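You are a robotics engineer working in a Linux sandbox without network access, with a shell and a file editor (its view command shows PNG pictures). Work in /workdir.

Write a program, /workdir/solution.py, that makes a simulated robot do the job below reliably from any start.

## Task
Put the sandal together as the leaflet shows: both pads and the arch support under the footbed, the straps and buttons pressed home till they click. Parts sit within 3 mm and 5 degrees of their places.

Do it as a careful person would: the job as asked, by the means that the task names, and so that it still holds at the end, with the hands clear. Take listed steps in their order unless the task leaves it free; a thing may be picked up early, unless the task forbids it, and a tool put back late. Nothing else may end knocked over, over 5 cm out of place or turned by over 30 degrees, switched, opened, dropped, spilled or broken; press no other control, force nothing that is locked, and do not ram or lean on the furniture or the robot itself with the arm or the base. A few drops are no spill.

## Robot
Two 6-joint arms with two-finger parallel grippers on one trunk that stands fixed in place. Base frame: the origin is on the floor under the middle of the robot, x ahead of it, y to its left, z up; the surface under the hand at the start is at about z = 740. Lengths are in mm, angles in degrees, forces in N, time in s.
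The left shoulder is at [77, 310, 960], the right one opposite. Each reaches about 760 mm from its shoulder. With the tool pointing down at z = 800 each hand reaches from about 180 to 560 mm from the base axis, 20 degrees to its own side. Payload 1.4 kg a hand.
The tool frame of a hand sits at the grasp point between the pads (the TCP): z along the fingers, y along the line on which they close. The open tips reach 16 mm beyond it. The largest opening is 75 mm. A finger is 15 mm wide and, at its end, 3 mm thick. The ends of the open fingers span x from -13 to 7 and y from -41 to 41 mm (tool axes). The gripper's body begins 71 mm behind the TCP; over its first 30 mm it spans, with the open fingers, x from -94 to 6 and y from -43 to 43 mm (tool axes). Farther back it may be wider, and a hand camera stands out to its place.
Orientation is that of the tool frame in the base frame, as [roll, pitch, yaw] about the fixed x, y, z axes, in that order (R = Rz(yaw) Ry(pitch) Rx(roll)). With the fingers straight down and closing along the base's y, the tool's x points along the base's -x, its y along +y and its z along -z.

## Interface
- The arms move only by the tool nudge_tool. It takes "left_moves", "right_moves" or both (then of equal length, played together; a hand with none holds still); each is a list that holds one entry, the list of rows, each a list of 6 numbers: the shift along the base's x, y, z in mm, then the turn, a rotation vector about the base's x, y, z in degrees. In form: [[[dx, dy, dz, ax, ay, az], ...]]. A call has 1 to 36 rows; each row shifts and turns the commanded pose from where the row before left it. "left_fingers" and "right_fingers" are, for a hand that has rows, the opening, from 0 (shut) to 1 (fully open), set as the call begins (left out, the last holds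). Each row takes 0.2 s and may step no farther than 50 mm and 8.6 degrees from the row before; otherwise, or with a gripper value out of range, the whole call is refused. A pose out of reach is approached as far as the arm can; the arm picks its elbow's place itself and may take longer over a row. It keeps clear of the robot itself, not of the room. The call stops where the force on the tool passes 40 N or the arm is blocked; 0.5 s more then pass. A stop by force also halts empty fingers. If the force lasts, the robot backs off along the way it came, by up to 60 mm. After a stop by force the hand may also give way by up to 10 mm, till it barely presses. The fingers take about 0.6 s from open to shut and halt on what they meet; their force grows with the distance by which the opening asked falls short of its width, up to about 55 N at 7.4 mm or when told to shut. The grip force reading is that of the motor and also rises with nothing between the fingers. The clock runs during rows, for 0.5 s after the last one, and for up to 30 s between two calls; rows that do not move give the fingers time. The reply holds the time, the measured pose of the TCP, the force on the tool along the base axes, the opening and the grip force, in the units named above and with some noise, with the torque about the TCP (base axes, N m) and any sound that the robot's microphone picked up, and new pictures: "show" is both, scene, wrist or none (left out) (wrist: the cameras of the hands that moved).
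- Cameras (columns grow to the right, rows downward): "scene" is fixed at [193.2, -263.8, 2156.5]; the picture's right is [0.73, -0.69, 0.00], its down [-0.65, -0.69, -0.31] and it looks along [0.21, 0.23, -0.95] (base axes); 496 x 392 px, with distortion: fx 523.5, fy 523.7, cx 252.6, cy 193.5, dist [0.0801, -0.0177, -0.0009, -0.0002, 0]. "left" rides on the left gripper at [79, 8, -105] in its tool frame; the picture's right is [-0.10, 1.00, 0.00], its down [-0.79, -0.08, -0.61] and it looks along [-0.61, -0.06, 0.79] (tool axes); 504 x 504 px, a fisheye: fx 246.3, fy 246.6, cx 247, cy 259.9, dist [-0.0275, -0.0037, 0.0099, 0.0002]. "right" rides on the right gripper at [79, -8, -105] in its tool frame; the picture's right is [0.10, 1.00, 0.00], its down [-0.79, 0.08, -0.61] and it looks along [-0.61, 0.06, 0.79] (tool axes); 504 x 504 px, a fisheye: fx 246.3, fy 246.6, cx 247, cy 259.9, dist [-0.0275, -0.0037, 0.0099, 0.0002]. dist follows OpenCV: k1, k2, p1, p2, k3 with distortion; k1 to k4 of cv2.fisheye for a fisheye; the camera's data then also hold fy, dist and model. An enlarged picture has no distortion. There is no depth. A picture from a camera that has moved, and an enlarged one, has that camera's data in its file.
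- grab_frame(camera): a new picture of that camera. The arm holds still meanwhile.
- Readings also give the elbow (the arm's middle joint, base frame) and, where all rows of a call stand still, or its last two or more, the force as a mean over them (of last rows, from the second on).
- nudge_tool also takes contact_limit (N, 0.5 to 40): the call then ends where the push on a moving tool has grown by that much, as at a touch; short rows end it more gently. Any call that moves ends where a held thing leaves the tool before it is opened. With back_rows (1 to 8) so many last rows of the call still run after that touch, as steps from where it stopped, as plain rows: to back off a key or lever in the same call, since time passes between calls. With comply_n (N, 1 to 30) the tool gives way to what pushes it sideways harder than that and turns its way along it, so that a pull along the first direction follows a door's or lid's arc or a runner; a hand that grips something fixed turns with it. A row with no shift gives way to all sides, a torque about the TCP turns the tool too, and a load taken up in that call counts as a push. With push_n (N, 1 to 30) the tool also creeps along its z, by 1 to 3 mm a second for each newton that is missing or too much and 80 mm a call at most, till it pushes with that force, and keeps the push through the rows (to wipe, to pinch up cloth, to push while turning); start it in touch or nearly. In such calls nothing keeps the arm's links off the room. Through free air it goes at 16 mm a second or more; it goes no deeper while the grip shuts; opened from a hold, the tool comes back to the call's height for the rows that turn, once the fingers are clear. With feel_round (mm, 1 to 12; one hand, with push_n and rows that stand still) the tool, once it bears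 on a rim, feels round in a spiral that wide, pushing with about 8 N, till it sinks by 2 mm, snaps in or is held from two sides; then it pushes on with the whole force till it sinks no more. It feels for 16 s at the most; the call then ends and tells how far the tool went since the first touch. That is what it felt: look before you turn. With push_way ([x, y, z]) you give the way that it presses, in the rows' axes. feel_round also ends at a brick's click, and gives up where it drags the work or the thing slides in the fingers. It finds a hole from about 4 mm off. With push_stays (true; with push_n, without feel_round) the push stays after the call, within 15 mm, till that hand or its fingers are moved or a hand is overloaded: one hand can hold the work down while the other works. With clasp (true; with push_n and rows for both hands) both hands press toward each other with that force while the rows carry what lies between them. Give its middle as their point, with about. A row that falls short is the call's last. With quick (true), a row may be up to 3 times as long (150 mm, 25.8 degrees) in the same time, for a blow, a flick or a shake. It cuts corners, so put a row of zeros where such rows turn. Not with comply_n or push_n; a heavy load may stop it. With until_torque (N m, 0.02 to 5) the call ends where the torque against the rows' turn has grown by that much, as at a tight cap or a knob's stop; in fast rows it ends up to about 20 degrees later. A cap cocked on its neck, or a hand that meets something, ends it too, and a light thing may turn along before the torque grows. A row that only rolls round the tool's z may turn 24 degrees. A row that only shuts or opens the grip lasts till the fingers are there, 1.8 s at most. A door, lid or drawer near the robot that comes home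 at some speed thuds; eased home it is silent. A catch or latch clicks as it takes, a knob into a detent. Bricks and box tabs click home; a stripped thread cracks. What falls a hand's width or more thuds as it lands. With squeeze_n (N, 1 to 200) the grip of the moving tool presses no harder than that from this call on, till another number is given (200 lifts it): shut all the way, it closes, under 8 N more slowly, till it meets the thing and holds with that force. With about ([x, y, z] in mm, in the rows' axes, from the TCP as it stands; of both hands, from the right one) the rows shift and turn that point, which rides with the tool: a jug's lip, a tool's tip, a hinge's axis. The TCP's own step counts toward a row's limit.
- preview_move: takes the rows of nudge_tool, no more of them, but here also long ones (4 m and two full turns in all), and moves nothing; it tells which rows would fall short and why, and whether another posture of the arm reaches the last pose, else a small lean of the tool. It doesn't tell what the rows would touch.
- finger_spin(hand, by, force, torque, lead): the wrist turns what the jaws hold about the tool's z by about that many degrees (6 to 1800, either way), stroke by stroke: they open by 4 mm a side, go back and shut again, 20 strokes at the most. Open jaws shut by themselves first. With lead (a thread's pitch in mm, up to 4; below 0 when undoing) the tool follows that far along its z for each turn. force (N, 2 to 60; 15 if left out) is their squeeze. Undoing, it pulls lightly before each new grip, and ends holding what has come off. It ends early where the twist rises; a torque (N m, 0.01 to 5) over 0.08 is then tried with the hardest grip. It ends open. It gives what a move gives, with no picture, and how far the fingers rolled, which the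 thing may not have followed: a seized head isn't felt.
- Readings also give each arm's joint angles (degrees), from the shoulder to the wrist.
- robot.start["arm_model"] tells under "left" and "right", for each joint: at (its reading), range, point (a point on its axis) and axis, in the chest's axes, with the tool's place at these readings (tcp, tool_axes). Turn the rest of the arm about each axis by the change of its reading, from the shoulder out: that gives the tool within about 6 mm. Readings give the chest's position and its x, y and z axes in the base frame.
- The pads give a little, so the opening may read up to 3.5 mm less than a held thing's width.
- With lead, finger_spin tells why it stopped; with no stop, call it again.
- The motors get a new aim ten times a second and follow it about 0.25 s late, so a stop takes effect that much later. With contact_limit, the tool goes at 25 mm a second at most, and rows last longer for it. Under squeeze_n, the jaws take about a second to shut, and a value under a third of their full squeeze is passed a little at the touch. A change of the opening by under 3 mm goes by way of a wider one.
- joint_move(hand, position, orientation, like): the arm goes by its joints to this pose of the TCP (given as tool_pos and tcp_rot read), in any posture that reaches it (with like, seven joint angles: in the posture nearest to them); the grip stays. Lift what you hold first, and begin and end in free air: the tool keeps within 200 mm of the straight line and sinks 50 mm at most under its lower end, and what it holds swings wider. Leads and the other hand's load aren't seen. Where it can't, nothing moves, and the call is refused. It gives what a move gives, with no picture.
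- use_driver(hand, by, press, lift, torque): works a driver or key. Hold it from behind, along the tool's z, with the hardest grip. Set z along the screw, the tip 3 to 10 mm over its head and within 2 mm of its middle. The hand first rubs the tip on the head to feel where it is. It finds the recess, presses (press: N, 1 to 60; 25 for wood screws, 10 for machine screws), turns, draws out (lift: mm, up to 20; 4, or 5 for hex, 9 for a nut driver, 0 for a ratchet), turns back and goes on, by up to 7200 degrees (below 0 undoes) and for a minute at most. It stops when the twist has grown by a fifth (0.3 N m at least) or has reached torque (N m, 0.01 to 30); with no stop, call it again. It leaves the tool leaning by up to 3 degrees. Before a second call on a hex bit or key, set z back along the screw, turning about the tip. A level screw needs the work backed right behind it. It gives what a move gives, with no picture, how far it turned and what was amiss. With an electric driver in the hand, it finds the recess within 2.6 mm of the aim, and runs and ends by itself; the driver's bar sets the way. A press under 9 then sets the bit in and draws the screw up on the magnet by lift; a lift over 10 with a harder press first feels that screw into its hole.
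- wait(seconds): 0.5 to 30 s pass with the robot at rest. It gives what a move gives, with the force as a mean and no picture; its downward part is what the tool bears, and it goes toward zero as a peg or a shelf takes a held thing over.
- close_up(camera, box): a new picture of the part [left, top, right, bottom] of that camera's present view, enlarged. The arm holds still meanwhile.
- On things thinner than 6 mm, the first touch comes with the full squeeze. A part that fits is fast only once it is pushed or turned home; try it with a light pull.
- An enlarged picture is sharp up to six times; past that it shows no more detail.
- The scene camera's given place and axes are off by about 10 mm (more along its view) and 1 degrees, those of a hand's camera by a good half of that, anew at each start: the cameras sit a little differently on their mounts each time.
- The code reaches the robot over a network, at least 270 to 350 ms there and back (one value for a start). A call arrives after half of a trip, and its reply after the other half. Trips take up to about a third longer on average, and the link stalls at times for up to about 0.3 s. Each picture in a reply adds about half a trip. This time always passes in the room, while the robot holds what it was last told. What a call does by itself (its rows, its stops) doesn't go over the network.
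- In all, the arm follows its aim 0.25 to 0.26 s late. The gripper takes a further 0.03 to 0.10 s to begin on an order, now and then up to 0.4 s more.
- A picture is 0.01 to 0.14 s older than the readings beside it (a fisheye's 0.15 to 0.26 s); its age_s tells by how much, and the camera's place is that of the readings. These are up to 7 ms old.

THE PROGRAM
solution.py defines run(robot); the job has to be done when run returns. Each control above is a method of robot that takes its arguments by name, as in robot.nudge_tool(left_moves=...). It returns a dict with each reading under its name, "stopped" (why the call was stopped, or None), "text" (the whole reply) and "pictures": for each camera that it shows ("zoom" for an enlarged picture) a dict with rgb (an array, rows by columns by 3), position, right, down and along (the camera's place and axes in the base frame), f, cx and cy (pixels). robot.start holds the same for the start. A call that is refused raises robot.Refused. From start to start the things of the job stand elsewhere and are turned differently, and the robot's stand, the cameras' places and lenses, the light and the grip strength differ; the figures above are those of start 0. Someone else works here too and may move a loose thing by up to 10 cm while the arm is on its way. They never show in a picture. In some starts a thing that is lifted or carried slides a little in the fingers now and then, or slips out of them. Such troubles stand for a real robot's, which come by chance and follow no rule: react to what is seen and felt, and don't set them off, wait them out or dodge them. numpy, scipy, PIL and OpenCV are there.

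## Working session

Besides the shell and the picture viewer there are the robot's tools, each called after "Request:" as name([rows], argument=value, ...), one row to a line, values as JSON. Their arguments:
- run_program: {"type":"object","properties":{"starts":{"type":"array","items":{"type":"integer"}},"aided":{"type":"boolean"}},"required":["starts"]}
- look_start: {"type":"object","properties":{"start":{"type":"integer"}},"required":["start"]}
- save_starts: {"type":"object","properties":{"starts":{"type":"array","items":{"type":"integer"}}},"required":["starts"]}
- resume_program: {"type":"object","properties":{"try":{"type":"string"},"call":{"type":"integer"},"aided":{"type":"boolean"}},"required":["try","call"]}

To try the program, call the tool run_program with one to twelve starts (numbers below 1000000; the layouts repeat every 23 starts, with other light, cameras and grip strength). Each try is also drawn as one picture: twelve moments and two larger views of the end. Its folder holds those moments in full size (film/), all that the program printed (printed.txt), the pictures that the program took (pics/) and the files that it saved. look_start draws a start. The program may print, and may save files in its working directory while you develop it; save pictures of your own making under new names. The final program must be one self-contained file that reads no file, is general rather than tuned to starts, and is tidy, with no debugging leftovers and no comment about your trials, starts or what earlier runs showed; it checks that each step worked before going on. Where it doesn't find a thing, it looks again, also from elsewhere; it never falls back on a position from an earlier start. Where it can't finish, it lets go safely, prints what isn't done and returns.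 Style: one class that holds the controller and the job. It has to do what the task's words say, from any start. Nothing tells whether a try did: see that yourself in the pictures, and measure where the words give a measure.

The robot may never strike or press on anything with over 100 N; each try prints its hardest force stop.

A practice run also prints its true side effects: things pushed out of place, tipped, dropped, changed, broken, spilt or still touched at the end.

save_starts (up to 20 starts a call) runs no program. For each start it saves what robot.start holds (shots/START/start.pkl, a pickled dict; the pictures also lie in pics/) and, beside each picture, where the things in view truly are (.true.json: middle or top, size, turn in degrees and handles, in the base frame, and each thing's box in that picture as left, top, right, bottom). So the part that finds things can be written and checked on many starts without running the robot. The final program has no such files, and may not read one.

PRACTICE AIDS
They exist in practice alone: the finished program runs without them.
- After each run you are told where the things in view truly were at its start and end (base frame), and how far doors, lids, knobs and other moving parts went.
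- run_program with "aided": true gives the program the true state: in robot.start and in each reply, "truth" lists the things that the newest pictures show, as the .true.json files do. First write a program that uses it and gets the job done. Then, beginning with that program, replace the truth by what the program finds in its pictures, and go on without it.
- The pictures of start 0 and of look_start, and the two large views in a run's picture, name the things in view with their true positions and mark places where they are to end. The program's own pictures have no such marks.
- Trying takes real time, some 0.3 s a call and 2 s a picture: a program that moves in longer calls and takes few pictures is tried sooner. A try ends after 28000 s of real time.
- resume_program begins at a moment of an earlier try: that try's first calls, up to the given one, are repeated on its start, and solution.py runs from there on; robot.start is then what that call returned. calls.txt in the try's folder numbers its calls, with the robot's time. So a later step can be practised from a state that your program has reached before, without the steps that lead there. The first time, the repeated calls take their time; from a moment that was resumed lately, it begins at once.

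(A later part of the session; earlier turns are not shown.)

```bash
cd /workdir; cat src/40_arm.py src/50_vision.py
```

```text
# ---------------------------------------------------------------- the arms

# An arm has the joints: azimuth, shoulder, elbow, wrist pitch, wrist side and roll.
AXES = np.array([Z, Y, Y, Y, X, Z])
LINKS = np.array([(0, 0, 0), (20, 0, 0), (0, 0, 264), (0, 0, 252.2), (0, 0, 73.7), (0, 0, 0), (43.9, 0, 166.8)])
LOW = np.array([-120, -60, 12, -74.2, -70, -118])
HIGH = np.array([120, 118, 155, 101.8, 70, 118])
FRICTION = np.array([0.12, 0.36, 0.08, 0.55, 0.48, 0.6])  # how far a joint trails its command
RUN_UP = np.array([0.4, 1.0, 1.0, 1.2, 0.8, 0.8])

# An arm's errors, usual values and spreads: joint offsets, sag, pose of the base, place of the tool.
USUAL_ERRORS = np.r_[0, 0, 0, 0, 0, 0, 0, 0.13, 0.02, 0.72, 1.47, 0.28, 0, 0, -1, 0, -0.85, 0, 0, 0.3, -1.9]
ERROR_SPREAD = np.r_[0.8, 0.8, 1.1, 1.5, 2, 2.5, 0.01, 0.1, 0.15, 0.25, 0.3, 0.3, 5, 4, 2.5, 0.3, 0.3, 0.2, 0.7, 0.7, 1]


def chain(q):
    """The frames of the six joints and of the tool, in the axes of the arm's base."""
    q = np.asarray(q, float)
    frames = [np.eye(4)]
    for k in range(6):
        frames.append(frames[-1] @ shift(LINKS[k]) @ about(AXES[k], q[..., k]))
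    return np.stack(frames[1:] + [frames[-1] @ shift(LINKS[6])], -3)


def joints_at(T):
    """The joint angles for a tool pose in the axes of the arm's base; out of reach, the elbow is straight."""
    x, y, z = np.moveaxis(apply(T, -LINKS[6]), -1, 0)
    azimuth = np.arctan2(y, x)
    c, s = np.cos(azimuth)[..., None], np.sin(azimuth)[..., None]
    out, across = c * T[..., 0, :3] + s * T[..., 1, :3], c * T[..., 1, :3] - s * T[..., 0, :3]
    pitch = np.arctan2(out[..., 2], T[..., 2, 2]) % (2 * np.pi)
    upper, fore, wrist = LINKS[2:5, 2]
    r, z = np.hypot(x, y) - LINKS[1, 0] - wrist * np.sin(pitch), z - wrist * np.cos(pitch)
    elbow = np.arccos(np.clip((r * r + z * z - upper ** 2 - fore ** 2) / (2 * upper * fore), -1, 1))
    shoulder = np.arctan2(r, z) - np.arctan2(fore * np.sin(elbow), upper + fore * np.cos(elbow))
    return np.degrees(np.stack([azimuth, shoulder, elbow, pitch - shoulder - elbow,
                                -np.arcsin(np.clip(across[..., 2], -1, 1)),
                                np.arctan2(across[..., 0], across[..., 1])], -1))


def strain(q):
    """A cost that grows toward the joints' limits and is infinite past them."""
    spare = np.minimum(q - LOW, HIGH - q)
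    return np.where(spare.min(-1) > 1, (np.maximum(0, 1 - spare / [15, 15, 25, 15, 15, 20]) ** 2).sum(-1) * 6, np.inf)


def deflection(q, errors):
    """How far the true joint angles lie from those read: a constant and a sag under the hand's weight."""
    frames = chain(q)
    lever = apply(frames[..., 6, :, :], (-30, 0, -110))[..., None, :] - frames[..., :6, :3, 3]
    axes = np.einsum("...kij,kj->...ki", frames[..., :6, :3, :3], AXES)
    return errors[..., :6] + errors[..., 6:12] * np.cross(lever, axes)[..., 2] / 100


def true_tool(base, q, errors):
    return moved(base, errors[..., 12:18]) @ chain(q + deflection(q, errors))[..., 6, :, :] @ shift(errors[..., 18:])


# ---------------------------------------------------------------- the hands (tool axes)

# Sections of a finger: z, x toward the camera, x away from it, and y of the outer and inner face past the opening.
FINGER = np.array([(16, 2.7, -1.2, 2.7, 0), (14.15, 7.3, -3.7, 2.2, -0.3), (8, 7.6, -9.5, 3.25, -0.3),
                   (0, 7.6, -16.3, 4.6, -0.3), (-8, 7.5, -23.4, 6.1, 0.1), (-16, 8, -30.5, 7.75, 0.6),
                   (-26, 8, -41, 12, 1), (-38, 8.1, -52, 16.9, 1.4), (-50, 9.5, -66, 21.5, 2)])
CAMERA_AT = np.array([79.2, 7.9, -104.8])
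FULL_OPENING = 75.0


def finger_rings(width):
    return np.array([[[(x, side * (width / 2 + y), z) for x, y in ((near, inner), (near, outer), (far, (inner + outer) / 2), (far, inner))]
                      for z, near, far, outer, inner in FINGER] for side in (1, -1)])


def finger_shape(width):
    shape = solid(BRIGHT, *(loft(rings, sign=-1) for rings in finger_rings(width)))
    x, _, z = shape.V[shape.edges].min(1).T
    shape.sign[(z < -45) | ((z < -20) & (x < -20))] = 0
    return shape


def box(low, high, spacing):
    """Points on the surface of a box."""
    axes = [np.linspace(a, b, max(2, round((b - a) / spacing) + 1)) for a, b in zip(low, high)]
    points = np.stack(np.meshgrid(*axes), -1).reshape(-1, 3)
    return points[((points == low) | (points == high)).any(1)]


def ball(radius):
    """Points on a sphere."""
    return unit(box((-1, -1, -1), (1, 1, 1), 1)) * radius


def hand_pieces(width):
    """Convex clouds of points that cover a hand: finger tips and roots, body, motor and camera."""
    rings = finger_rings(width)
    foot = np.array([(x, width / 2 + y, z) for x in (-96, 9) for y in (0, 27) for z in (-54, -68)])
    lens = [(x, y, z) for x, z in ((72, -112), (87, -99), (105, -116), (90, -130)) for y in (-20, 0, 20)]
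    return [*rings[:, :6].reshape(2, -1, 3), *rings[:, 5:].reshape(2, -1, 3), foot, foot * [1, -1, 1],
            box((-94, -45, -95), (8, 45, -62), 30), box((-76, -30, -170), (-12, 30, -95), 30), np.array(lens)]


def hand_points():
    """Points on a shut hand, and which way each goes as it opens."""
    rings = finger_rings(0)[0]
    between = [(rings[k] + rings[k + 1]) / 2 for k in range(2, 8)]
    flanks = [(rings[k, [0, 1]] + rings[k, [3, 2]]) / 2 for k in range(3, 9)]
    finger = np.vstack([*rings, *between, *flanks, box((-96, 0, -56), (9, 27, -54), 22)[::2]])
    body = np.vstack([box((-94, -45, -95), (8, 45, -62), 24), *hand_pieces(0)[-2:]])
    return np.vstack([finger, finger * [1, -1, 1], body]), np.repeat([Y, -Y, 0 * Y], [len(finger)] * 2 + [len(body)], 0) / 2


def arm_balls(frames):
    """The middles of balls that cover an arm from the shoulder to the wrist."""
    shoulder, elbow, wrist, middle = (frames[..., k, None, :3, 3] for k in (1, 2, 3, 4))
    t = np.linspace(0, 1, 6)[:-1, None]
    return np.concatenate([shoulder + (elbow - shoulder) * t, elbow + (wrist - elbow) * t, wrist, middle], -2)


HAND, OPENS = hand_points()
ARM_RADIUS = 48
CHEST = np.array([(-100, -442, -150), (160, 442, -105)])  # the plate that bears the arms, from the chest's origin


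# ---------------------------------------------------------------- fitting shapes to pictures

def edge_rows(shape, T, view, reach, count):
    """The distances (pixels) from a shape's outline to the picture's edges, and how a step of T changes them."""
    seen = inv(view.pose) @ T
    outline = contour(shape, seen, view, count)
    if len(outline.u) < 4:
        return np.zeros((0, 6)), np.zeros(0), np.zeros(0), np.zeros(0)
    points = apply(seen, outline.P)
    pixels = np.clip(reach * view.cam["f"] / np.median(np.linalg.norm(points, axis=1)), 2, 40)
    offset, clear = find_edges(view, outline, round(pixels))
    slope = np.stack([((project(view.cam, points + 0.01 * a) - outline.u) * outline.n).sum(1) / 0.01
                      for a in np.eye(3)], 1) @ view.pose[:3, :3].T
    lever = outline.P @ T[:3, :3].T
    return np.c_[slope, np.radians(np.cross(lever, slope))], offset, clear, np.full(len(clear), pixels)


def robust_step(J, offset, clear, pixels, stiffness, prior):
    """The step that best meets edge rows and a prior step; its information, and which rows it meets."""
    step = np.zeros(len(prior))
    for _ in range(4):
        weight = clear / (1 + ((offset - J @ step) / np.maximum(0.5, pixels / 4)) ** 2) / np.maximum(1.5, pixels / 3) ** 2
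        information = J.T @ (J * weight[:, None])
        step = np.linalg.solve(information + np.diag(stiffness), J.T @ (weight * offset) + stiffness * prior)
    return step, information, (np.abs(offset - J @ step) < np.maximum(0.8, pixels / 4)) * np.minimum(1, 2 * clear)


def fit(shape, T, views, reaches, spread, count=240, slack=0.01, drift=0.0):
    """Moves a shape from T onto the edges of the views.

    Edges are sought within each of the reaches (mm) in turn. spread tells how far T may be off,
    and slack how far each view. Gives the pose, what the edges tell about it (an information
    matrix), and the share and the number of outline points that lie on an edge.
    """
    start, drift = T, np.zeros((len(views), 3)) + drift
    stiffness = 1 / np.square(np.r_[np.repeat(spread, 6 // len(spread)), np.full(drift.size, slack)])
    for reach in reaches:
        rows = [edge_rows(shape, shift(d) @ T, view, reach, count) for view, d in zip(views, drift)]
        J, *edges = map(np.concatenate, zip(*rows))
        J = np.c_[J, block_diag(*(row[0][:, :3] for row in rows))]
        step, information, hits = robust_step(J, *edges, stiffness, np.r_[gap(start, T), -drift.ravel()])
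        T, drift = moved(T, step[:6]), drift + step[6:].reshape(-1, 3)
    return Record(pose=T, information=information[:6, :6], share=hits.sum() / max(len(hits), 20), hits=hits.sum(), drift=drift)


# ---------------------------------------------------------------- finding things by their colour

# Each colour's range of log brightness, log red over green and log green over blue, against the table's grey.
COLOURS = {
    "green": ((-0.9, 0.3), (-0.8, -0.17), (0.08, 0.6)), "black": ((-2.5, -0.65), (-0.1, 0.12), (-0.2, 0.1)),
    "white": ((0.35, 1.5), (-0.06, 0.1), (-0.06, 0.12)), "tan": ((-0.4, 0.5), (0.18, 0.36), (0.3, 0.52)),
    "orange": ((-0.8, 0.5), (0.5, 0.9), (0.5, 1.3)), "yellow": ((-0.9, 0.7), (0.08, 0.3), (0.7, 2)),
    "brass": ((-1.2, 0.5), (0.1, 0.45), (0.6, 2)), "red": ((-1.2, 0.3), (0.65, 1.6), (-0.1, 0.3)),
    "blue": ((-1.2, 0.4), (-1, -0.1), (-1, -0.25))}


def likeness(view, colour):
    """How much each pixel looks like a colour (0 to 1)."""
    if colour not in view.likeness:
        logs = np.log((view.rgb + np.float32(3)) / np.float32(view.grey + 3))
        features = logs @ np.float32([BRIGHT, (1, -1, 0), (0, 1, -1)]).T
        low, high = np.float32(COLOURS[colour]).T
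        slack = np.float32([0.3, 0.1, 0.12]) + 0.15 * np.abs(np.clip(0, low, high)) * np.float32([0, 1, 1])
        outside = (features - np.clip(features, low, high)) / slack
        view.likeness = {colour: np.clip(1 - np.sqrt(outside ** 2 @ np.ones(3, np.float32)), 0, 1)}
    return view.likeness[colour]


def plan_view(views, colour, corner, cell, size):
    """The likeness to a colour of a level grid of places from a corner on, as a mean over the views that see them."""
    coarse = np.array(size) // 4 + 1
    x, y = np.meshgrid(*((np.arange(n) * 4 + 1.5) * cell for n in coarse), indexing="ij")
    places = np.c_[x.ravel(), y.ravel(), np.zeros(x.size)] + corner
    total, weight = np.float32(0), np.float32(0.4)
    for view in views:
        pixels = np.float32(project(view.cam, apply(inv(view.pose), places))).reshape(*coarse, 2)
        pixels = cv2.resize(pixels, None, fx=4, fy=4)[:size[0], :size[1]]
        free = cv2.remap(view.unexplained, pixels, None, cv2.INTER_NEAREST)
        total, weight = total + free * sample(likeness(view, colour), pixels), weight + free
    return total / weight


def explain(views, part):
    """Takes the pixels that show a part out of all further searches."""
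    for view in views:
        col, row = np.clip(project(view.cam, apply(inv(view.pose) @ part.pose, part.skin)), 0, 503).astype(int).T
        cover = np.zeros_like(view.mask)
        cover[row, col] = 1
        view.unexplained[(cv2.dilate(cover, np.ones((7, 7))) > 0) & (likeness(view, part.colour) > 0.1)] = 0


def centring(part, T, view):
    """The shift across the line of sight that brings a small part onto the nearest patch of its colour."""
    middle = apply(inv(view.pose) @ T, part.middle)
    pixel, radius = project(view.cam, middle)[0], part.radius * view.cam["f"] / norm(middle)
    spots = np.argwhere((likeness(view, part.colour) > 0.5) & (view.mask == 0))[:, ::-1]
    for _ in range(6):
        near = spots[np.linalg.norm(spots - pixel, axis=1) < 1.2 * radius]
        pixel = near.mean(0) if len(near) else pixel
    return view.pose[:3, :3] @ (rays(view.cam, pixel)[0] * norm(middle) - middle)


def fit_closely(part, T, views, any_way=False):
    """Fits a part to enlarged views. With any_way, a small part may also lie on its side or its back."""
    small, starts = part.radius < 30, [T]
    drift = np.array([centring(part, T, view) for view in views]) if small else 0.0
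    if small and any_way:
        tilts = [0, 180] + [40, 90, 140] * 6 if len(part.rests) > 1 else [0] + [25] * 6
        turns = about(Z, np.arange(len(tilts)) * 60.0 // 3) @ about(Y, np.array(tilts, float))
        starts = shift(apply(T, part.middle)) @ turns @ shift(-part.middle)
    reaches = (3, 2, 2, 1.5, 1, 0.7) if small else (8, 6, 4, 3, 2, 1.5, 1, 0.7)
    fits = [fit(part.shape, start, views, reaches, (8, 20), 140, 3, drift) for start in starts]
    return max(fits, key=lambda found: found.share)


def nearest(views, point, count):
    """The views that show a point from nearest by."""
    def distance(view):
        seen = apply(inv(view.pose), point)
        col, row = np.clip(project(view.cam, seen)[0], 0, 503).astype(int)
        return norm(seen) + (0 if view.unexplained[row, col] else 1000)
    return sorted(views, key=distance)[:count]


def postures(part, count):
    """The ways in which a part may lie at the origin, in count steps round the vertical."""
    yaws = about(Z, np.arange(count) * 360 / count)
    return np.array([yaw @ rest for rest in part.rests
                     for yaw in (yaws if abs(rest[2, 2]) < 0.5 else yaws[:max(1, count // len(part.folds))])])


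def guesses(views, colour, marks, poses, low, high, count, surround=40, heights=None):
    """Where between the corners low and high, in one of the poses, marks best stand out in a colour.

    Places under a map of heights do not count.
    """
    radius = np.linalg.norm(marks - marks.mean(0), axis=1).max()
    cell = np.clip(radius / 10, 4, 10)
    points = np.round(apply(poses, marks) / cell).astype(int)
    reach = np.abs(points[..., :2]).max() + 3
    size = np.ceil((np.array(high) - low) / cell).astype(int) + 1
    corner = np.array(low) - reach * cell
    floor = 0 if heights is None else heights[cells(np.moveaxis(np.indices(size + 2 * reach), 0, -1) * cell + corner)]
    field = {}
    for k in np.unique(points[..., 2]):
        layer = plan_view(views, colour, [*corner, TABLE + k * cell], cell, size + 2 * reach)
        layer -= cv2.GaussianBlur(layer, (0, 0), min(8 + 0.6 * radius, surround) / cell)
        field[k] = np.where(TABLE + k * cell + 12 > floor, layer, -0.1)
    top, best = np.full(size, -1.0), np.zeros(size, int)
    for n, cloud in enumerate(points + [reach, reach, 0]):
        score = sum(field[k][i:i + size[0], j:j + size[1]] for i, j, k in cloud) / len(marks)
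        best[score > top] = n
        top = np.maximum(top, score)
    out = []
    for _ in range(count):
        i, j = np.unravel_index(top.argmax(), top.shape)
        out.append((top[i, j], shift(np.r_[low + np.array([i, j]) * cell, TABLE]) @ poses[best[i, j]]))
        cv2.circle(top, (int(j), int(i)), int(min(radius + 5, 2 * surround) / cell), -1, -1)
    return out
```

```bash
cd /workdir; cat src/60_room.py; head -c 22000 src/70_job.py
```

```text
# ---------------------------------------------------------------- free space, as a map of heights

CELL, MAP_CORNER, MAP_SIZE = 2.0, np.array([-150.0, -900.0]), np.array([560, 860])
MARGINS = np.float32([1, 3, 6, 12, 24, 44])


def cells(points):
    index = np.clip((points[..., :2] - MAP_CORNER) / CELL + 0.5, 0, MAP_SIZE - 1).astype(np.int32)
    return index[..., 0], index[..., 1]


def area(points):
    """The map's cells within the convex hull of points."""
    corners = cv2.convexHull(np.column_stack(cells(points)[::-1]))
    return cv2.fillConvexPoly(np.zeros(MAP_SIZE, np.uint8), corners, 1) > 0


def distance_to(region):
    return cv2.distanceTransform(np.uint8(~region), cv2.DIST_L2, 5) * CELL


def on_map(heights, points):
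    np.maximum.at(heights, cells(points), points[:, 2])


def swell(heights):
    """The heights with all things grown sideways by each of the margins."""
    layers = [heights]
    for radius in np.diff(np.ceil(MARGINS / CELL), prepend=0).astype(int):
        layers.append(cv2.dilate(layers[-1], cv2.getStructuringElement(cv2.MORPH_ELLIPSE, (2 * radius + 1,) * 2)))
    return layers[1:]


def clearance(room, points):
    """How far points keep from all things in a swollen map, up to the last margin."""
    index, z = np.ravel_multi_index(cells(points), MAP_SIZE), np.float32(points[..., 2])
    return np.max([np.minimum(z - layer.take(index), margin) for layer, margin in zip(room, MARGINS)], 0)


def crowding(room, poses, openings):
    """A cost for how near a hand in these poses comes to things; its tips may come nearest."""
    wanted = np.clip(3 + 0.2 * (16 - HAND[:, 2]), 0, 16)
    costs = [np.zeros(0)]
    for first in range(0, len(poses), 1000):
        some = slice(first, first + 1000)
        lack = (1 - clearance(room, apply(poses[some], HAND + OPENS * openings[some, None, None])) / wanted).max(-1)
        costs.append(np.where(lack < 0.85, 12 * np.maximum(lack, 0) ** 2, np.inf))
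    return np.concatenate(costs)


# ---------------------------------------------------------------- the job

# Where the right hand looks at the table from (x, y, z, pitch, yaw, lean); the left hand mirrors them.
LOOKOUTS = [(240, -300, 1010, 3, 0, 0), (290, -310, 1000, 0, -70, 12), (350, -330, 1000, 5, 80, -32),
            (490, -320, 1090, 38, 60, -15), (460, -310, 1060, 30, 0, 0), (520, -110, 1090, 35, -60, 0),
            (300, -110, 1010, 8, 15, 0), (310, -240, 900, -8, -15, 0)]
APPROACH = 35.0  # from how far back a hand comes to a part, or with it to its place
REGRIP = 14.0  # the cost of setting a part down on its way
RISES = [(0, 0), (50, 0), (110, 20), (190, 60)]  # up and toward the shoulder, at either end of a way


class SandalJob:
    def __init__(self, robot):
        self.robot = robot
        self.readings = robot.start
        self.arms = [self.make_arm(hand, side) for hand, side in zip(HANDS, (1, -1))]
        self.outsole = make_outsole()
        self.steps = make_steps()
        self.boards = [make_board(), make_board()]
        self.leaflet = make_leaflet()
        self.parts = [self.outsole] + self.steps
        self.sockets = np.zeros(MAP_SIZE, bool)
        self.chest = np.array(robot.start["chest position"])
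        self.anchors, self.sightings = [], []

    def make_arm(self, hand, side):
        start = self.robot.start
        pivots = start["arm_model"][hand]["point"]
        arm = Record(hand=hand, side=side, base=shift(np.add(start["chest position"], [*pivots[0][:2], pivots[1][2]])),
                     errors=USUAL_ERRORS.copy(), lag=np.zeros(6), sag=np.zeros(6), samples=0, lens=start["pictures"][hand], held=None, grip=None, parked=False,
                     grey=np.full(3, 110, np.float32))
        arm.goal = self.joints(arm)
        arm.told_mount = inv(self.read_tool(arm)) @ camera_pose(arm.lens)
        arm.mount = frame(CAMERA_AT * [1, side, 1], *arm.told_mount[:3, :3].T)
        return arm

    # ------------------------------------------------------------ readings and motion

    def read_tool(self, arm):
        roll, pitch, yaw = self.readings[f"{arm.hand}_tcp_rot"]
        return shift(self.readings[f"{arm.hand}_tool_pos"]) @ about(Z, yaw) @ about(Y, pitch) @ about(X, roll)

    def joints(self, arm):
        return joints_at(inv(arm.base) @ self.read_tool(arm))

    def width(self, arm):
        return self.readings[f"{arm.hand}_gripper_width"]

    def tool(self, arm, q=None):
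        """Where the tool truly is, now or at these joint readings."""
        return true_tool(arm.base, self.joints(arm) if q is None else q, arm.errors)

    def joints_for(self, arm, pose, exact=True):
        """The joint readings at which the tool truly has this pose."""
        q = joints_at(inv(moved(arm.base, arm.errors[12:18])) @ pose @ shift(-arm.errors[18:]))
        return q - (deflection(q - arm.errors[:6], arm.errors) if exact else arm.errors[:6])

    def nudge(self, arm, rows, opening=None, **options):
        """Plays rows of any number; stops with the first call that the robot ends early."""
        if opening is not None:
            options[f"{arm.hand}_fingers"] = float(np.clip(opening / FULL_OPENING, 0, 1))
        for first in range(0, len(rows), 36):
            options[f"{arm.hand}_moves"] = [np.round(rows[first:first + 36], 4).tolist()]
            self.readings = self.robot.nudge_tool(**options)
            if self.readings["stopped"]:
                arm.goal, arm.samples = self.joints(arm), 0
                return False
        return True

    def drive(self, arm, path, opening=None, **options):
        """Plays joint readings, one a row. The command leads each joint by its sag and by its friction."""
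        commands = [arm.goal + arm.sag + arm.lag]
        for q in path:
            arm.lag = np.where(np.abs(q - arm.goal) > 0.04, np.sign(q - arm.goal) * FRICTION, arm.lag)
            arm.goal = q
            commands.append(q + arm.sag + arm.lag)
        poses = chain(commands)[:, 6]
        rows = gap(poses[1:], poses[:-1])
        parts = np.int32(np.maximum(np.linalg.norm(rows[:, :3], axis=1) / 49, np.linalg.norm(rows[:, 3:], axis=1) / 8.5)) + 1
        return self.nudge(arm, np.repeat(rows / parts[:, None], parts, 0), opening, **options)

    def line(self, arm, start, end, pace):
        """Joint readings along a straight line, without its start."""
        step = gap(end, start)
        rows = int(max(norm(step[:3]) / pace, norm(step[3:]) / 4)) + 1
        return self.joints_for(arm, moved(start, np.outer(np.arange(1, rows + 1) / rows, step)))

    def glide(self, arm, pose, pace=12.0, **options):
        return self.drive(arm, self.line(arm, self.tool(arm, arm.goal), pose, pace), **options)

    def close_in(self, arm, pose, way, onward=0.0, pace=10.0):
        """Comes to a pose, and goes on along way. Every joint takes a run-up, so that its friction is known.

        Without going on, it learns how far the joints sag here.
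        """
        q = self.joints_for(arm, pose)
        rate = self.joints_for(arm, shift(way) @ pose) - q
        run_up = np.where(rate < 0, -RUN_UP, RUN_UP)
        path = [q - run_up, q - run_up / 2, q]
        if onward:
            return self.drive(arm, [*path, *self.line(arm, pose, shift(way * onward) @ pose, pace)])
        if self.drive(arm, path):
            arm.samples = min(arm.samples + 1, 3)
            short = (arm.goal - self.joints(arm)) / arm.samples
            arm.sag, arm.goal = arm.sag + short, arm.goal - short

    def set_fingers(self, arm, opening):
        self.nudge(arm, np.zeros((3, 6)), opening)

    def joint_path(self, arm, stations):
        """Joint readings from here through the stations, one for each row."""
        path = [arm.goal]
        for q in stations:
            poses = chain(np.linspace(path[-1], q, 21))[:, 6]
            steps = gap(poses[1:], poses[:-1])
            rows = 20 * max(np.linalg.norm(steps[:, :3], axis=1).max() / 40, np.linalg.norm(steps[:, 3:], axis=1).max() / 7)
            path += list(np.linspace(path[-1], q, int(rows) + 2)[1:])
        return np.array(path[1:])

    def lifted(self, arm, q, up, back):
        tool = self.tool(arm, q)
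        inward = unit((arm.base - tool)[:3, 3] * [1, 1, 0])
        return np.clip(self.joints_for(arm, shift(Z * up + inward * back) @ tool), LOW + 1, HIGH - 1) if up else q

    def route(self, arm, goal):
        """Stations of a short way to the joint readings goal that keeps clear of everything."""
        start, room = self.joints(arm), self.room(arm)
        points = HAND + OPENS * FULL_OPENING * 0.6
        if arm.held:
            points = np.vstack([points, apply(inv(arm.grip), arm.held.skin[:100])])
        firsts, lasts = ([self.lifted(arm, q, *rise) for rise in RISES] for q in (start, goal))
        routes = np.array([[start, a, b, c, goal] for a in firsts for c in lasts
                           for b in ((a + c) / 2, self.lookout(arm, 0), np.r_[(a + c)[0] / 2, self.lookout(arm, 0)[1:]])])
        tools = self.tool(arm, np.linspace(routes[:, :-1], routes[:, 1:], 10, axis=2))
        steps = gap(tools[:, :, 1:], tools[:, :, :-1])
        length = np.linalg.norm(steps * [1, 1, 1, 2, 2, 2], axis=-1)
        lack = MARGINS[-1] - clearance(room, apply(tools[:, :, 1:], points)).min(-1)
        return routes[(length * (1 + (np.minimum(lack, 70) / 16) ** 4)).sum((1, 2)).argmin(), 1:]

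    def travel(self, arm, goal, opening=None):
        """Takes a hand to the joint readings goal, the other one waiting out of its way."""
        for other in self.arms:
            if other is not arm and not other.parked:
                self.park(other)
        arm.parked, arm.samples = False, 0
        return self.drive(arm, [*self.joint_path(arm, self.route(arm, goal)), goal], opening)

    def park(self, arm):
        arm.parked = self.drive(arm, self.joint_path(arm, self.route(arm, self.lookout(arm, 0))))

    def lookout(self, arm, k):
        x, y, z, pitch, yaw, lean = LOOKOUTS[k]
        return self.joints_for(arm, shift((x, -y * arm.side, z)) @ about(Y, -pitch) @ down(-yaw * arm.side, lean))

    # ------------------------------------------------------------ free space

    def standing(self, without=()):
        """The parts whose places are known and that no hand holds."""
        away = [*without, *(arm.held for arm in self.arms)]
        return [part for part in self.parts if part.pose is not None and not any(part is other for other in away)]

    def table_top(self):
        """The cells that are surely on the table: those between the things that lie on it."""
        return area(np.vstack([apply(thing.pose, thing.skin[:400]) for thing in self.boards + self.standing()]))

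    def leaflet_heights(self):
        top = self.leaflet.shape.V.max(0)
        x, y = np.moveaxis((np.moveaxis(np.indices(MAP_SIZE), 0, -1) * CELL + MAP_CORNER - self.leaflet.pose[:2, 3]) @ self.leaflet.pose[:2, :2], -1, 0)
        return np.float32(TABLE + np.clip(x / top[0], 0, 1) * top[2] * (np.abs(y) < top[1] + 3))

    def ground(self):
        """The heights of all that stays in place. Far from the known table there may be walls."""
        heights = np.full(MAP_SIZE, TABLE, np.float32)
        if self.leaflet.pose is not None:
            shoulders = area(np.array([(0, -330), (0, 330), (200, 330), (200, -330)]))
            known = area(np.argwhere(self.table_top() | shoulders)[::20] * CELL + MAP_CORNER)
            heights += np.maximum(0, distance_to(known) - 70) ** 2 / 25
            for board in self.boards:
                heights[area(apply(board.pose, board.shape.V))] = BOARD_TOP
            heights[self.sockets] = SOCKET_TOP
            heights = np.maximum(heights, self.leaflet_heights())
        heights[area(self.chest + box(*CHEST, 1000))] = self.chest[2] + CHEST[1, 2]
        return heights

    def heights(self, without=()):
        heights = self.ground()
        for part in self.standing(without):
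            on_map(heights, apply(part.pose, part.skin))
        return heights

    def room(self, arm, without=()):
        """What a hand has to keep clear of, the other hand in its waiting place included."""
        heights = self.heights(without)
        other = self.arms[arm is self.arms[0]]
        heights[area(apply(self.tool(other, self.lookout(other, 0)), HAND))] = 1300
        return swell(heights)

    def settled(self, part, T):
        """A measured pose, raised or lowered till the part rests on what is under it."""
        points = apply(T, part.skin)
        under = cv2.erode(self.heights([part]), np.ones((5, 5)))
        return raised(T, np.clip((under[cells(points)] - points[:, 2]).max(), -10, 6))

    def vantage(self, part, earlier=()):
        """A hand and its joint readings for a good look at a part, from elsewhere than the earlier views."""
        best, point = (np.inf, None, None), apply(part.pose, part.middle)
        pitch, yaw, distance = (a.ravel() for a in np.meshgrid([-20, 0, 15, 30, 45], range(-90, 91, 30), [0, 50, 110, 200]))
        distance = distance + max(210, 2.2 * part.radius)
        for arm in self.arms:
            turns = about(Z, heading(point - arm.base[:3, 3])) @ about(Y, -pitch) @ about(Z, yaw) @ down()
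            poses = shift(point) @ turns @ shift(-apply(arm.mount, np.outer(distance, (0, -0.3, 0.95))))
            q = self.joints_for(arm, poses)
            toward = unit((poses @ arm.mount)[:, :3, 3] - point)
            room = self.room(arm, [part])
            free = clearance(room, apply(poses, HAND + OPENS * FULL_OPENING)).min(-1)
            sight = clearance(room, point + toward[:, None] * np.outer(distance, np.linspace(0.12, 0.9, 25))[..., None]).min(-1)
            cost = strain(q) + (44 - free) ** 2 / 100 + 10 * np.clip(1 - sight / 12, 0, 2) + distance / 50 + 10 * (1 - toward[:, 2]) + arm.parked
            for view in earlier:
                cost += 8 * np.exp(-(np.linalg.norm(toward - unit(view.pose[:3, 3] - point), axis=1) / 0.6) ** 2)
            if cost.min() < best[0] and not arm.held:
                best = (cost.min(), arm, q[cost.argmin()])
        return best[1:]

    # ------------------------------------------------------------ pictures

    def view(self, arm, cam):
        """A hand camera's picture, with the joint readings and the opening that belong to it."""
        q = joints_at(inv(arm.base) @ camera_pose(cam) @ inv(arm.told_mount))
        view = make_view(cam, self.tool(arm, q) @ arm.mount)
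        view.arm, view.q, view.width = arm, q, self.width(arm)
        view.mask = self.robot_mask(view)
        view.grey, view.likeness, view.unexplained = arm.grey, {}, 1 - view.mask
        return view

    def robot_mask(self, view):
        """Where the robot itself, or the rim of the lens, fills a view."""
        to_camera = inv(view.pose)
        clouds = [apply(inv(view.arm.mount), piece) for piece in hand_pieces(view.width)[2:-1]]
        edges = np.linspace(*CHEST[:, 1], 12)
        clouds += [apply(to_camera, self.chest + box((CHEST[0, 0], a, CHEST[0, 2]), (CHEST[1, 0], b, CHEST[1, 2]), 40))
                   for a, b in zip(edges, edges[1:])]
        for arm in self.arms:
            frames = arm.base @ chain(self.joints(arm))
            clouds += [apply(to_camera, middle + ball(ARM_RADIUS)) for middle in arm_balls(frames)[:10 if arm is view.arm else 12]]
            if arm is not view.arm:
                clouds += [apply(to_camera @ frames[6], piece) for piece in hand_pieces(self.width(arm))]
        clouds += [apply(inv(view.arm.mount), piece) for piece in hand_pieces(view.width)[:2]]
        mask = cv2.dilate(np.uint8(cv2.blur(view.rgb.max(2), (5, 5)) < 7), np.ones((13, 13)))
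        for cloud in clouds:
            cloud = cloud[unit(cloud)[:, 2] > 0.2]
            if len(cloud) > 2:
                cv2.fillConvexPoly(mask, cv2.convexHull(np.int32(np.round(project(view.cam, cloud)))), 1)
        return cv2.dilate(mask, np.ones((5, 5)))

    def picture(self, arm):
        return self.view(arm, self.robot.grab_frame(camera=arm.hand)["pictures"][arm.hand])

    def close_up(self, arm, points):
        """An enlarged picture round points that are given in the camera's axes."""
        pixels = np.clip(project(arm.lens, points), 0, 503)
        half = np.clip(np.ptp(pixels, axis=0).max() / 2 + 6, 42, 125)
        middle = np.clip((pixels.min(0) + pixels.max(0)) / 2, half, 503 - half)
        frame_box = [int(v) for v in (*(middle - half), *(middle + half))]
        return self.view(arm, self.robot.close_up(camera=arm.hand, box=frame_box)["pictures"]["zoom"])

    def look_at(self, arm, points):
        """A picture that shows these points, enlarged if they allow it."""
        points = apply(inv(self.tool(arm) @ arm.mount), points)
        return self.close_up(arm, points) if np.ptp(project(arm.lens, points), axis=0).max() < 300 else self.picture(arm)

    # ------------------------------------------------------------ calibration

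    def fit_mount(self, arm, views):
        """Finds how the camera sits on the hand from pictures of the fingers."""
        nominal = arm.mount
        for reach in 6, 6, 5, 4, 3, 2, 1.5, 1, 0.6:
            rows = [edge_rows(finger_shape(view.width), np.eye(4), make_view(view.cam, arm.mount), reach, 200) for view in views]
            J, offset, clear, pixels = map(np.concatenate, zip(*rows))
            J = -np.c_[J[:, :3], J[:, 3:] - np.radians(np.cross(arm.mount[:3, 3], J[:, :3]))]
            step, _, _ = robust_step(J, offset, clear, pixels, np.repeat([0.3, 10], 3), gap(nominal, arm.mount))
            arm.mount = moved(arm.mount, step)

    def sight(self, view, anchor, found):
        """Notes where a view shows a thing that lies flat, the anchor with this number."""
        floor = np.diag(np.repeat([0.5, 0.15], 3) ** 2)
        noise = np.linalg.inv(found.information + 1e-5 * np.eye(6)) + floor
        self.sightings.append(Record(arm=view.arm, q=view.q, anchor=anchor, root=np.linalg.inv(np.linalg.cholesky(noise)),
                                     seen=view.arm.mount @ inv(view.pose) @ found.pose))

    def calibrate(self):
        """Fits the errors of both arms, and the places of the anchors, to all sightings."""
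        if not self.sightings:
            return
        hand = np.array([HANDS.index(sighting.arm.hand) for sighting in self.sightings])
        base = np.array([arm.base for arm in self.arms])[hand]
        q, anchor, root, seen = (np.array([getattr(s, key) for s in self.sightings]) for key in ("q", "anchor", "root", "seen"))
        n = len(USUAL_ERRORS)

        def unpack(x):
            steps = np.zeros((len(self.anchors), 6))
            steps[:, [0, 1, 5]] = x[2 * n:].reshape(-1, 3) * [100, 100, 30]
            return USUAL_ERRORS + x[:2 * n].reshape(2, n) * ERROR_SPREAD, moved(np.array(self.anchors), steps)

        def misfit(x):
            errors, anchors = unpack(x)
            off = np.einsum("nij,nj->ni", root, gap(true_tool(base, q, errors[hand]) @ seen, anchors[anchor]))
            return np.r_[x, (off / (1 + (off ** 2).sum(1, keepdims=True) / 20) ** 0.35).ravel()]

        first = [(arm.errors - USUAL_ERRORS) / ERROR_SPREAD for arm in self.arms] + [np.zeros(3 * len(self.anchors))]
        errors, anchors = unpack(least_squares(misfit, np.concatenate(first), ftol=1e-4, max_nfev=15).x)
        self.anchors = list(anchors)
        for arm, values in zip(self.arms, errors):
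            arm.errors = values

    def find_boards(self, views):
        """Finds both boards and calibrates the arms by them."""
        board = self.boards[0]
        poses = raised(postures(board, 48), BOARD_TOP - TABLE)
        self.anchors = [T for _, T in guesses(views, "green", board.skin[:90], poses, (50, -700), (750, 600), 2, 100)]
        for reaches in (30, 30, 20, 12, 6), (12, 6, 3), (4, 2, 1):
            self.sightings = []
            for view in views:
                view.pose = self.tool(view.arm, view.q) @ view.arm.mount
                for k, T in enumerate(self.anchors):
                    found = fit(board.shape, T, [view], reaches, (reaches[0], reaches[0] / 6))
                    if found.share > 0.45 and found.hits > 40:
                        self.sight(view, k, found)
            self.calibrate()
        for view in views:
            view.pose = self.tool(view.arm, view.q) @ view.arm.mount
        for board, T in zip(self.boards, self.anchors):
            board.pose = T

    def measure_grey(self, views):
        """Takes the table's grey, as each hand camera shows it, from between and round the boards."""
        a, b = (board.pose for board in self.boards)
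        rim = np.c_[np.vstack([oblong(300, 300, 20), circle(205)]), np.zeros(56)]
        places = np.vstack([apply(a, rim), apply(b, rim), apply(shift((a + b)[:3, 3] / 2), rim * 0.6)])
        for arm in self.arms:
            colours = []
            for view in (view for view in views if view.arm is arm):
                col, row = np.clip(project(view.cam, apply(inv(view.pose), places)), 0, 503).astype(int).T
                colours.append(view.rgb[row, col][view.mask[row, col] == 0])
            colours = np.vstack(colours) + 3.0
            tints = np.log(colours / colours.mean(1, keepdims=True))
            arm.grey = np.median(colours[np.linalg.norm(tints - np.median(tints, 0), axis=1) < 0.08], 0) - 3
        for view in views:
            view.grey, view.likeness = view.arm.grey, {}

    # ------------------------------------------------------------ finding the parts

    def look_round(self, calibrating=False):
        """Pictures of the whole table from the lookouts of both hands."""
        views = []
        for arm in self.arms:
            own = []
            for k in range(len(LOOKOUTS)):
                self.travel(arm, self.lookout(arm, k), FULL_OPENING)
                own.append(self.picture(arm))
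            if calibrating:
                fingers = [self.close_up(arm, apply(inv(arm.mount), finger_rings(FULL_OPENING)[:, :6].reshape(-1, 3)))]
                self.travel(arm, self.lookout(arm, 0), 20)
                fingers.append(self.close_up(arm, apply(inv(arm.mount), finger_rings(20)[:, :7].reshape(-1, 3))))
                self.fit_mount(arm, own[-3:] + fingers)
            views += own
        return views

    def find_leaflet(self, views):
        right, left = sorted((board.pose[:3, 3] for board in self.boards), key=lambda middle: middle[1])
        facing = heading(left - right) - 90
        middle = ((left + right) / 2 + about(Z, facing)[:3, 0] * 200)[:2]
        (_, T), = guesses(views, "white", self.leaflet.border, about(Z, facing + np.arange(-45, 46, 3.0)), middle - 300, middle + 300, 1)
        self.leaflet.pose = fit(self.leaflet.shape, T, views, (20, 12, 6, 4), (30, 30, 5, 0.3, 1, 10), 80).pose

    def find_parts(self, views):
        middles = np.array([board.pose[:2, 3] for board in self.boards])
        heights = self.leaflet_heights()
        explain(views, self.leaflet)
        for part in sorted(self.parts, key=lambda part: -part.radius):
            poses = raised(postures(part, 48) if part.radius > 30 else part.rests[:1], 4)
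            options = guesses(views, part.colour, part.skin[:90], poses, middles.min(0) - 280, middles.max(0) + 280, 4, heights=heights)
            fits = [(score, fit(part.shape, T, nearest(views, T[:3, 3], 7), (10, 7, 5, 3, 2), (8, 10), 60, 1))
                    for score, T in options if score >= 0.65 * options[0][0]]
            score, found = max(fits, key=lambda option: option[0] * option[1].share)
            part.pose = found.pose
            explain(views, part)
            part.note = (round(score, 2), round(found.share, 2))

    def find_sockets(self, views):
        boards = np.logical_or(*(area(apply(board.pose, board.shape.V)) for board in self.boards))
        self.sockets = boards & (plan_view(views, "tan", [*MAP_CORNER, SOCKET_TOP], CELL, MAP_SIZE) > 0.4)

    def survey(self):
        views = self.look_round(True)
        self.find_boards
```

```bash
cd /workdir; tail -c +22001 src/70_job.py
```

```text
(views)
        self.measure_grey(views)
        self.find_leaflet(views)
        self.find_parts(views)
        self.find_sockets(views)

    def inspect(self, part):
        views = []
        for _ in range(2):
            arm, q = self.vantage(part, views)
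            self.travel(arm, q, FULL_OPENING)
            views.append(self.close_up(arm, apply(inv(self.tool(arm) @ arm.mount), apply(part.pose, part.middle) + ball(part.radius + 10))))
        return views

    def locate(self, part):
        """Measures where a loose part lies now."""
        found = fit_closely(part, part.pose, self.inspect(part), True)
        self.note("locate", part, found)
        if found.share > 0.4:
            part.pose = self.settled(part, found.pose)
        return found.share > 0.4

    def note(self, *things):
        pass

    # ------------------------------------------------------------ planning

    def efforts(self, part, poses, arm, grips=None, widths=None, room=None):
        """What it costs a hand to hold a part in each of the poses, by each grip, turned by each symmetry."""
        grips, widths = (part.grips, part.widths) if grips is None else (grips, widths)
        local = part.folds[None] @ grips[:, None]
        costs = np.full((len(poses), *local.shape[:2]), np.inf)
        lowest = (poses[:, 2, :] @ (local @ np.c_[HAND[::9], np.ones(len(HAND[::9]))].T)).min(-1)
        at = np.nonzero(np.moveaxis(lowest, -1, 0) > TABLE)
        tools, openings = poses[at[0]] @ local[at[1:]], np.minimum(widths[at[1]] + LEEWAY, FULL_OPENING)
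        cost = np.zeros(len(tools))
        stages = tools, tools @ shift(-APPROACH * Z), raised(tools, APPROACH * 0.7)
        for stage in stages:
            ok = cost < np.inf
            cost[ok] += strain(self.joints_for(arm, stage[ok], exact=len(tools) < 20000)) / 2 if ok.any() else 0
        for stage in stages[:2] if room is not None else ():
            ok = cost < np.inf
            cost[ok] += crowding(room, stage[ok], openings[ok])
        costs[at] = cost
        return costs

    def resting(self, part, spots, count, heights):
        """The poses at these spots in which a part lies level on the table or a board, with room round it."""
        poses = postures(part, count)
        outlines = apply(poses, part.skin[:150]) * [1, 1, 0]
        kernel = np.ones((11, 11))
        high, low = cv2.dilate(heights, kernel), cv2.erode(np.where(self.table_top(), heights, 0), kernel)
        under = cells(spots[:, None, None] + outlines)
        top = high[under].max(-1)
        spot, posture = np.nonzero((top - low[under].min(-1) < 1) & (top < BOARD_TOP + 1))
        return shift(spots[spot] * [1, 1, 0] + np.outer(top[spot, posture], Z)) @ poses[posture]

    def stopovers(self, part, reserved=None):
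        """Poses for setting a part down: near each hand and between both, away from other things."""
        heights = self.heights([part])
        if reserved is not None:
            heights[reserved] = 1000
        spots = np.argwhere(self.table_top()[::8, ::8]) * 8 * CELL + MAP_CORNER
        poses = self.resting(part, np.c_[spots, np.zeros(len(spots))], 12, heights)
        middles = apply(poses, part.middle)[:, :2].round()
        spare = distance_to(heights > BOARD_TOP + 1)[cells(middles)] - part.radius
        reach = [np.abs(np.linalg.norm(middles - arm.base[:2, 3], axis=1) - 350) for arm in self.arms]
        taken = np.zeros(len(poses), bool)
        for cost in *reach, np.maximum(*reach):
            cost = cost + 1.5 * np.maximum(0, 70 - spare)
            for _ in range(3 if len(poses) else 0):
                distance = np.linalg.norm(middles - middles[cost.argmin()], axis=1)
                taken |= distance < 2
                cost = np.where(distance < 45, np.inf, cost)
        return poses[taken]

    def prospects(self, part, goals, costs, seating, reserved=None):
        """Where a held part may go, what the rest of its way costs from there, and so from each grip of each hand."""
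        places = np.concatenate([goals, self.stopovers(part, reserved)])
        rooms = [self.room(arm, [part]) for arm in self.arms]
        efforts = np.stack([self.efforts(part, places, arm, room=room).min(-1) for arm, room in zip(self.arms, rooms)], 1)
        at_goals, at_stops = efforts[:len(goals)], efforts[len(goals):]
        onward = (at_goals + costs[:, None, None]).min(0, initial=np.inf) + seating
        for _ in range(3):
            rest = (at_stops + onward).min((1, 2)) + REGRIP
            onward = np.minimum(onward, (at_stops + rest[:, None, None]).min(0, initial=np.inf))
        picks = np.array([self.efforts(part, part.pose[None], arm, room=room)[0] for arm, room in zip(self.arms, rooms)])
        return Record(places=places, rest=np.r_[costs, rest], goals=len(goals), picks=picks + onward[..., None], plain=picks)


    def work_places(self):
        """Poses for the outsole, the present one first; what the steps cost at each, and how near each part lies."""
        spots = np.argwhere(self.table_top()[::12, ::12]) * 12 * CELL + MAP_CORNER
        reach = np.array([np.linalg.norm(spots - arm.base[:2, 3], axis=1) for arm in self.arms])
        spots = spots[(reach.max(0) < 680) & (reach.min(0) < 520)]
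        poses = np.concatenate([self.outsole.pose[None], self.resting(self.outsole, np.c_[spots, np.zeros(len(spots))], 24, self.ground())])
        outlines = cells(apply(poses, self.outsole.skin[:300]))
        costs, distances = np.zeros(len(poses)), []
        for part in self.steps:
            distance = distance_to(area(apply(part.pose, part.skin[:200])))[outlines].min(-1)
            costs += np.where(distance < 12, 2 * REGRIP, 0.6 * REGRIP * np.clip(1 - distance / (40 + 40 * part.clicks), 0, 1))
            distances.append(distance)
        for part in self.steps:
            usable = np.flatnonzero(part.seating < np.inf)[::2 if len(part.folds) < 3 else 3]
            few = Record(folds=part.folds[::1 + len(part.folds) // 12], grips=part.grips[usable], widths=part.widths[usable])
            picks = np.array([self.efforts(few, part.pose[None], arm)[0].min(-1) for arm in self.arms])
            picks = np.minimum(picks - min(picks.min(), 100), REGRIP) + part.seating[usable]
            for some in np.array_split(np.flatnonzero(costs < np.inf), 1 + len(poses) // 300):
                seats = raised(poses[some] @ part.seat, part.entry)
                seating = np.stack([self.efforts(few, seats, arm).min(-1) for arm in self.arms], 1) + picks
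                costs[some] += np.minimum(seating.min((1, 2)), 100)
        return poses, costs, np.array(distances).T

    # ------------------------------------------------------------ handling

    def measure_grip(self, arm, spread, views=None):
        """Corrects where the held part lies in the hand; spread tells how far it may be off in the tool's axes."""
        part = arm.held
        views = views or [self.look_at(arm, apply(self.tool(arm) @ inv(arm.grip), part.skin[:200]))]
        reaches = [reach for reach in (8, 6, 4, 3, 2, 1.5, 1, 0.7) if reach <= 2 * max(spread[:3])]
        found = fit(placed(inv(arm.grip), part.shape), np.eye(4), [make_view(view.cam, arm.mount, mask=view.mask) for view in views],
                    reaches, spread)
        self.note("grip", part, found)
        arm.grip = arm.grip @ inv(found.pose)
        return found.share

    def pick(self, part, arm, grip, width):
        """Takes a part by a grip and lifts it."""
        opening = min(width + LEEWAY, FULL_OPENING)
        before = grip @ shift(-APPROACH * Z)
        self.travel(arm, self.joints_for(arm, part.pose @ before), opening)
        self.reach(arm, part.pose @ before, 3)
        view = self.look_at(arm, apply(part.pose, part.middle + 1.4 * (part.skin[:200] - part.middle)))
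        start = shift(centring(part, part.pose, view)) @ part.pose if part.radius < 30 else part.pose
        found = fit(part.shape, start, [view], (6, 4, 3, 2, 1.5, 1, 0.7), (6, 6, 2, 1, 1, 3))
        self.note("pregrasp", part, found)
        if found.share < 0.35:
            return False
        self.reach(arm, found.pose @ grip @ shift(-20 * Z))
        self.reach(arm, found.pose @ grip, 1.2, contact_limit=12)
        arm.grip = inv(found.pose) @ self.tool(arm)
        self.set_fingers(arm, 0)
        self.note("closed", part, found)
        if self.width(arm) < width - 6:
            self.set_fingers(arm, opening)
            self.glide(arm, self.tool(arm) @ shift(-APPROACH * Z))
            return False
        arm.held = part
        arm.grip = arm.grip @ shift(Y * (inv(arm.grip) @ grip)[1, 3])
        self.glide(arm, raised(self.tool(arm), APPROACH), pace=10)
        self.measure_grip(arm, (3, 0.5, 3, 2, 6, 3))
        return True

    def let_go(self, arm):
        part, arm.held = arm.held, None
        part.pose = self.tool(arm) @ inv(arm.grip)
        self.set_fingers(arm, self.width(arm) + LEEWAY)
        self.glide(arm, self.tool(arm) @ shift(-APPROACH * Z), pace=10)

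    def set_down(self, arm, pose):
        part = arm.held
        self.travel(arm, self.joints_for(arm, raised(pose, APPROACH * 0.7) @ arm.grip))
        self.reach(arm, raised(pose, 12) @ arm.grip, 2)
        self.glide(arm, raised(pose, -5) @ arm.grip, pace=3, contact_limit=5)
        self.note("down", part, Record(pose=pose))
        self.let_go(arm)
        part.pose = self.settled(part, part.pose)

    def work_shape(self):
        return joined([self.outsole.shape] + [placed(part.seat, part.shape) for part in self.steps if part.seated])

    def aim(self, arm, work, reaches):
        """Looks at the held part and its seat together; gives the outsole's pose as this hand sees it."""
        part = arm.held
        here = self.tool(arm) @ inv(arm.grip)
        points = 1.3 * (part.skin[:200] - part.middle) + part.middle
        views = [self.picture(arm)]
        views.append(self.close_up(arm, apply(inv(views[0].pose), np.vstack([apply(here, points), apply(work @ part.seat, points)]))))
        self.measure_grip(arm, (1.5, 0.3, 1.5, 1, 3, 1), views)
        for view in views:
            view.blockers = [apply(inv(view.pose) @ self.tool(arm) @ inv(arm.grip), part.shape.V)[part.shape.triangles]]
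        found = fit(self.work_shape(), work, views, reaches, (6, 6, 3, 1, 1, 3), 400)
        self.note("aim", part, found)
        return found.pose

    def seat(self, arm, fold):
        """Puts the held part into its place on the outsole."""
        part, work = arm.held, self.outsole.pose

        def over(height):
            return raised(work @ part.seat @ fold, height) @ arm.grip

        self.travel(arm, self.joints_for(arm, over(part.entry + APPROACH * 0.7)))
        self.reach(arm, over(part.entry + 18), 3)
        work = self.aim(arm, work, (8, 6, 4, 3, 2, 1.5, 1, 0.7))
        self.reach(arm, over(part.entry + 5), 1)
        work = self.aim(arm, work, (3, 2, 1.5, 1, 0.7))
        self.reach(arm, over(part.entry + 3), 0.6)
        self.note("ready", part, Record(pose=work @ part.seat @ fold))
        self.glide(arm, over(-4), pace=2, contact_limit=8)
        self.note("touch", part, Record(pose=work @ part.seat @ fold))
        if part.clicks:
            self.nudge(arm, np.zeros((10, 6)), push_n=25, push_way=[0, 0, -1])
            self.note("pushed", part, Record(pose=work @ part.seat @ fold))
        work = self.aim(arm, work, (3, 2, 1.5, 1, 0.7))
        self.note("seated", part, Record(pose=work @ part.seat @ fold))
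        self.let_go(arm)
        self.outsole.pose = self.settled_work(work)
        part.seated = True
        for other in self.steps:
            if other.seated:
                other.pose = self.outsole.pose @ other.seat
        return True

    def settled_work(self, T):
        return shift([*T[:2, 3], self.outsole.pose[2, 3]]) @ about(Z, heading(T[:3, 0]))

    def bring(self, part, goals, costs, seating, reserved=None):
        """Takes a part to one of the goals, and sets it down on the way where the grip has to change."""
        for _ in range(6):
            if not self.locate(part):
                continue
            plan = self.prospects(part, goals, costs, seating, reserved)
            hand, k, fold = np.unravel_index(plan.picks.argmin(), plan.picks.shape)
            self.note("plan", part, Record(hand=hand, k=k, cost=plan.picks.min()))
            if plan.picks.min() == np.inf:
                return False
            arm = self.arms[hand]
            if not self.pick(part, arm, part.folds[fold] @ part.grips[k], part.widths[k]):
                continue
            efforts = self.efforts(part, plan.places, arm, arm.grip[None], part.widths[k, None], self.room(arm))[:, 0] + plan.rest[:, None]
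            efforts[:plan.goals] += seating[k]
            place, fold = np.unravel_index(efforts.argmin(), efforts.shape)
            self.note("place", part, Record(place=place, goals=plan.goals, cost=efforts.min()))
            if place < plan.goals and seating is part.seating and part is not self.outsole:
                if self.seat(arm, part.folds[fold]):
                    return True
            else:
                self.set_down(arm, plan.places[place] @ part.folds[fold])
                if place < plan.goals:
                    return True
        return False

    def place_outsole(self):
        """Brings the outsole to where the hands can work on it, clearing that place first."""
        for _ in range(6):
            poses, costs, distances = self.work_places()
            best = costs.argmin()
            self.note("work", self.outsole, Record(pose=poses[best], cost=costs[best], stay=costs[0]))
            if costs[0] < costs[best] + REGRIP:
                return True
            if distances[best].min() < 12:
                part = self.steps[distances[best].argmin()]
                reserved = distance_to(area(apply(poses[best], self.outsole.skin))) < 60
                goals = self.stopovers(part, reserved)
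                self.bring(part, goals, np.zeros(len(goals)), np.zeros(len(part.grips)), reserved)
            else:
                free = np.argsort(np.where(distances.min(1) < 12, np.inf, costs))[:60]
                if self.bring(self.outsole, poses[free], costs[free], self.outsole.seating):
                    return self.locate(self.outsole)
        return False

    def assemble(self):
        self.survey()
        self.note("survey", self.outsole, Record())
        if not self.place_outsole():
            return
        for part in self.steps:
            goals = raised(self.outsole.pose @ part.seat, part.entry)[None]
            if not self.bring(part, goals, np.zeros(1), part.seating):
                break
        for arm in self.arms:
            self.park(arm)
```

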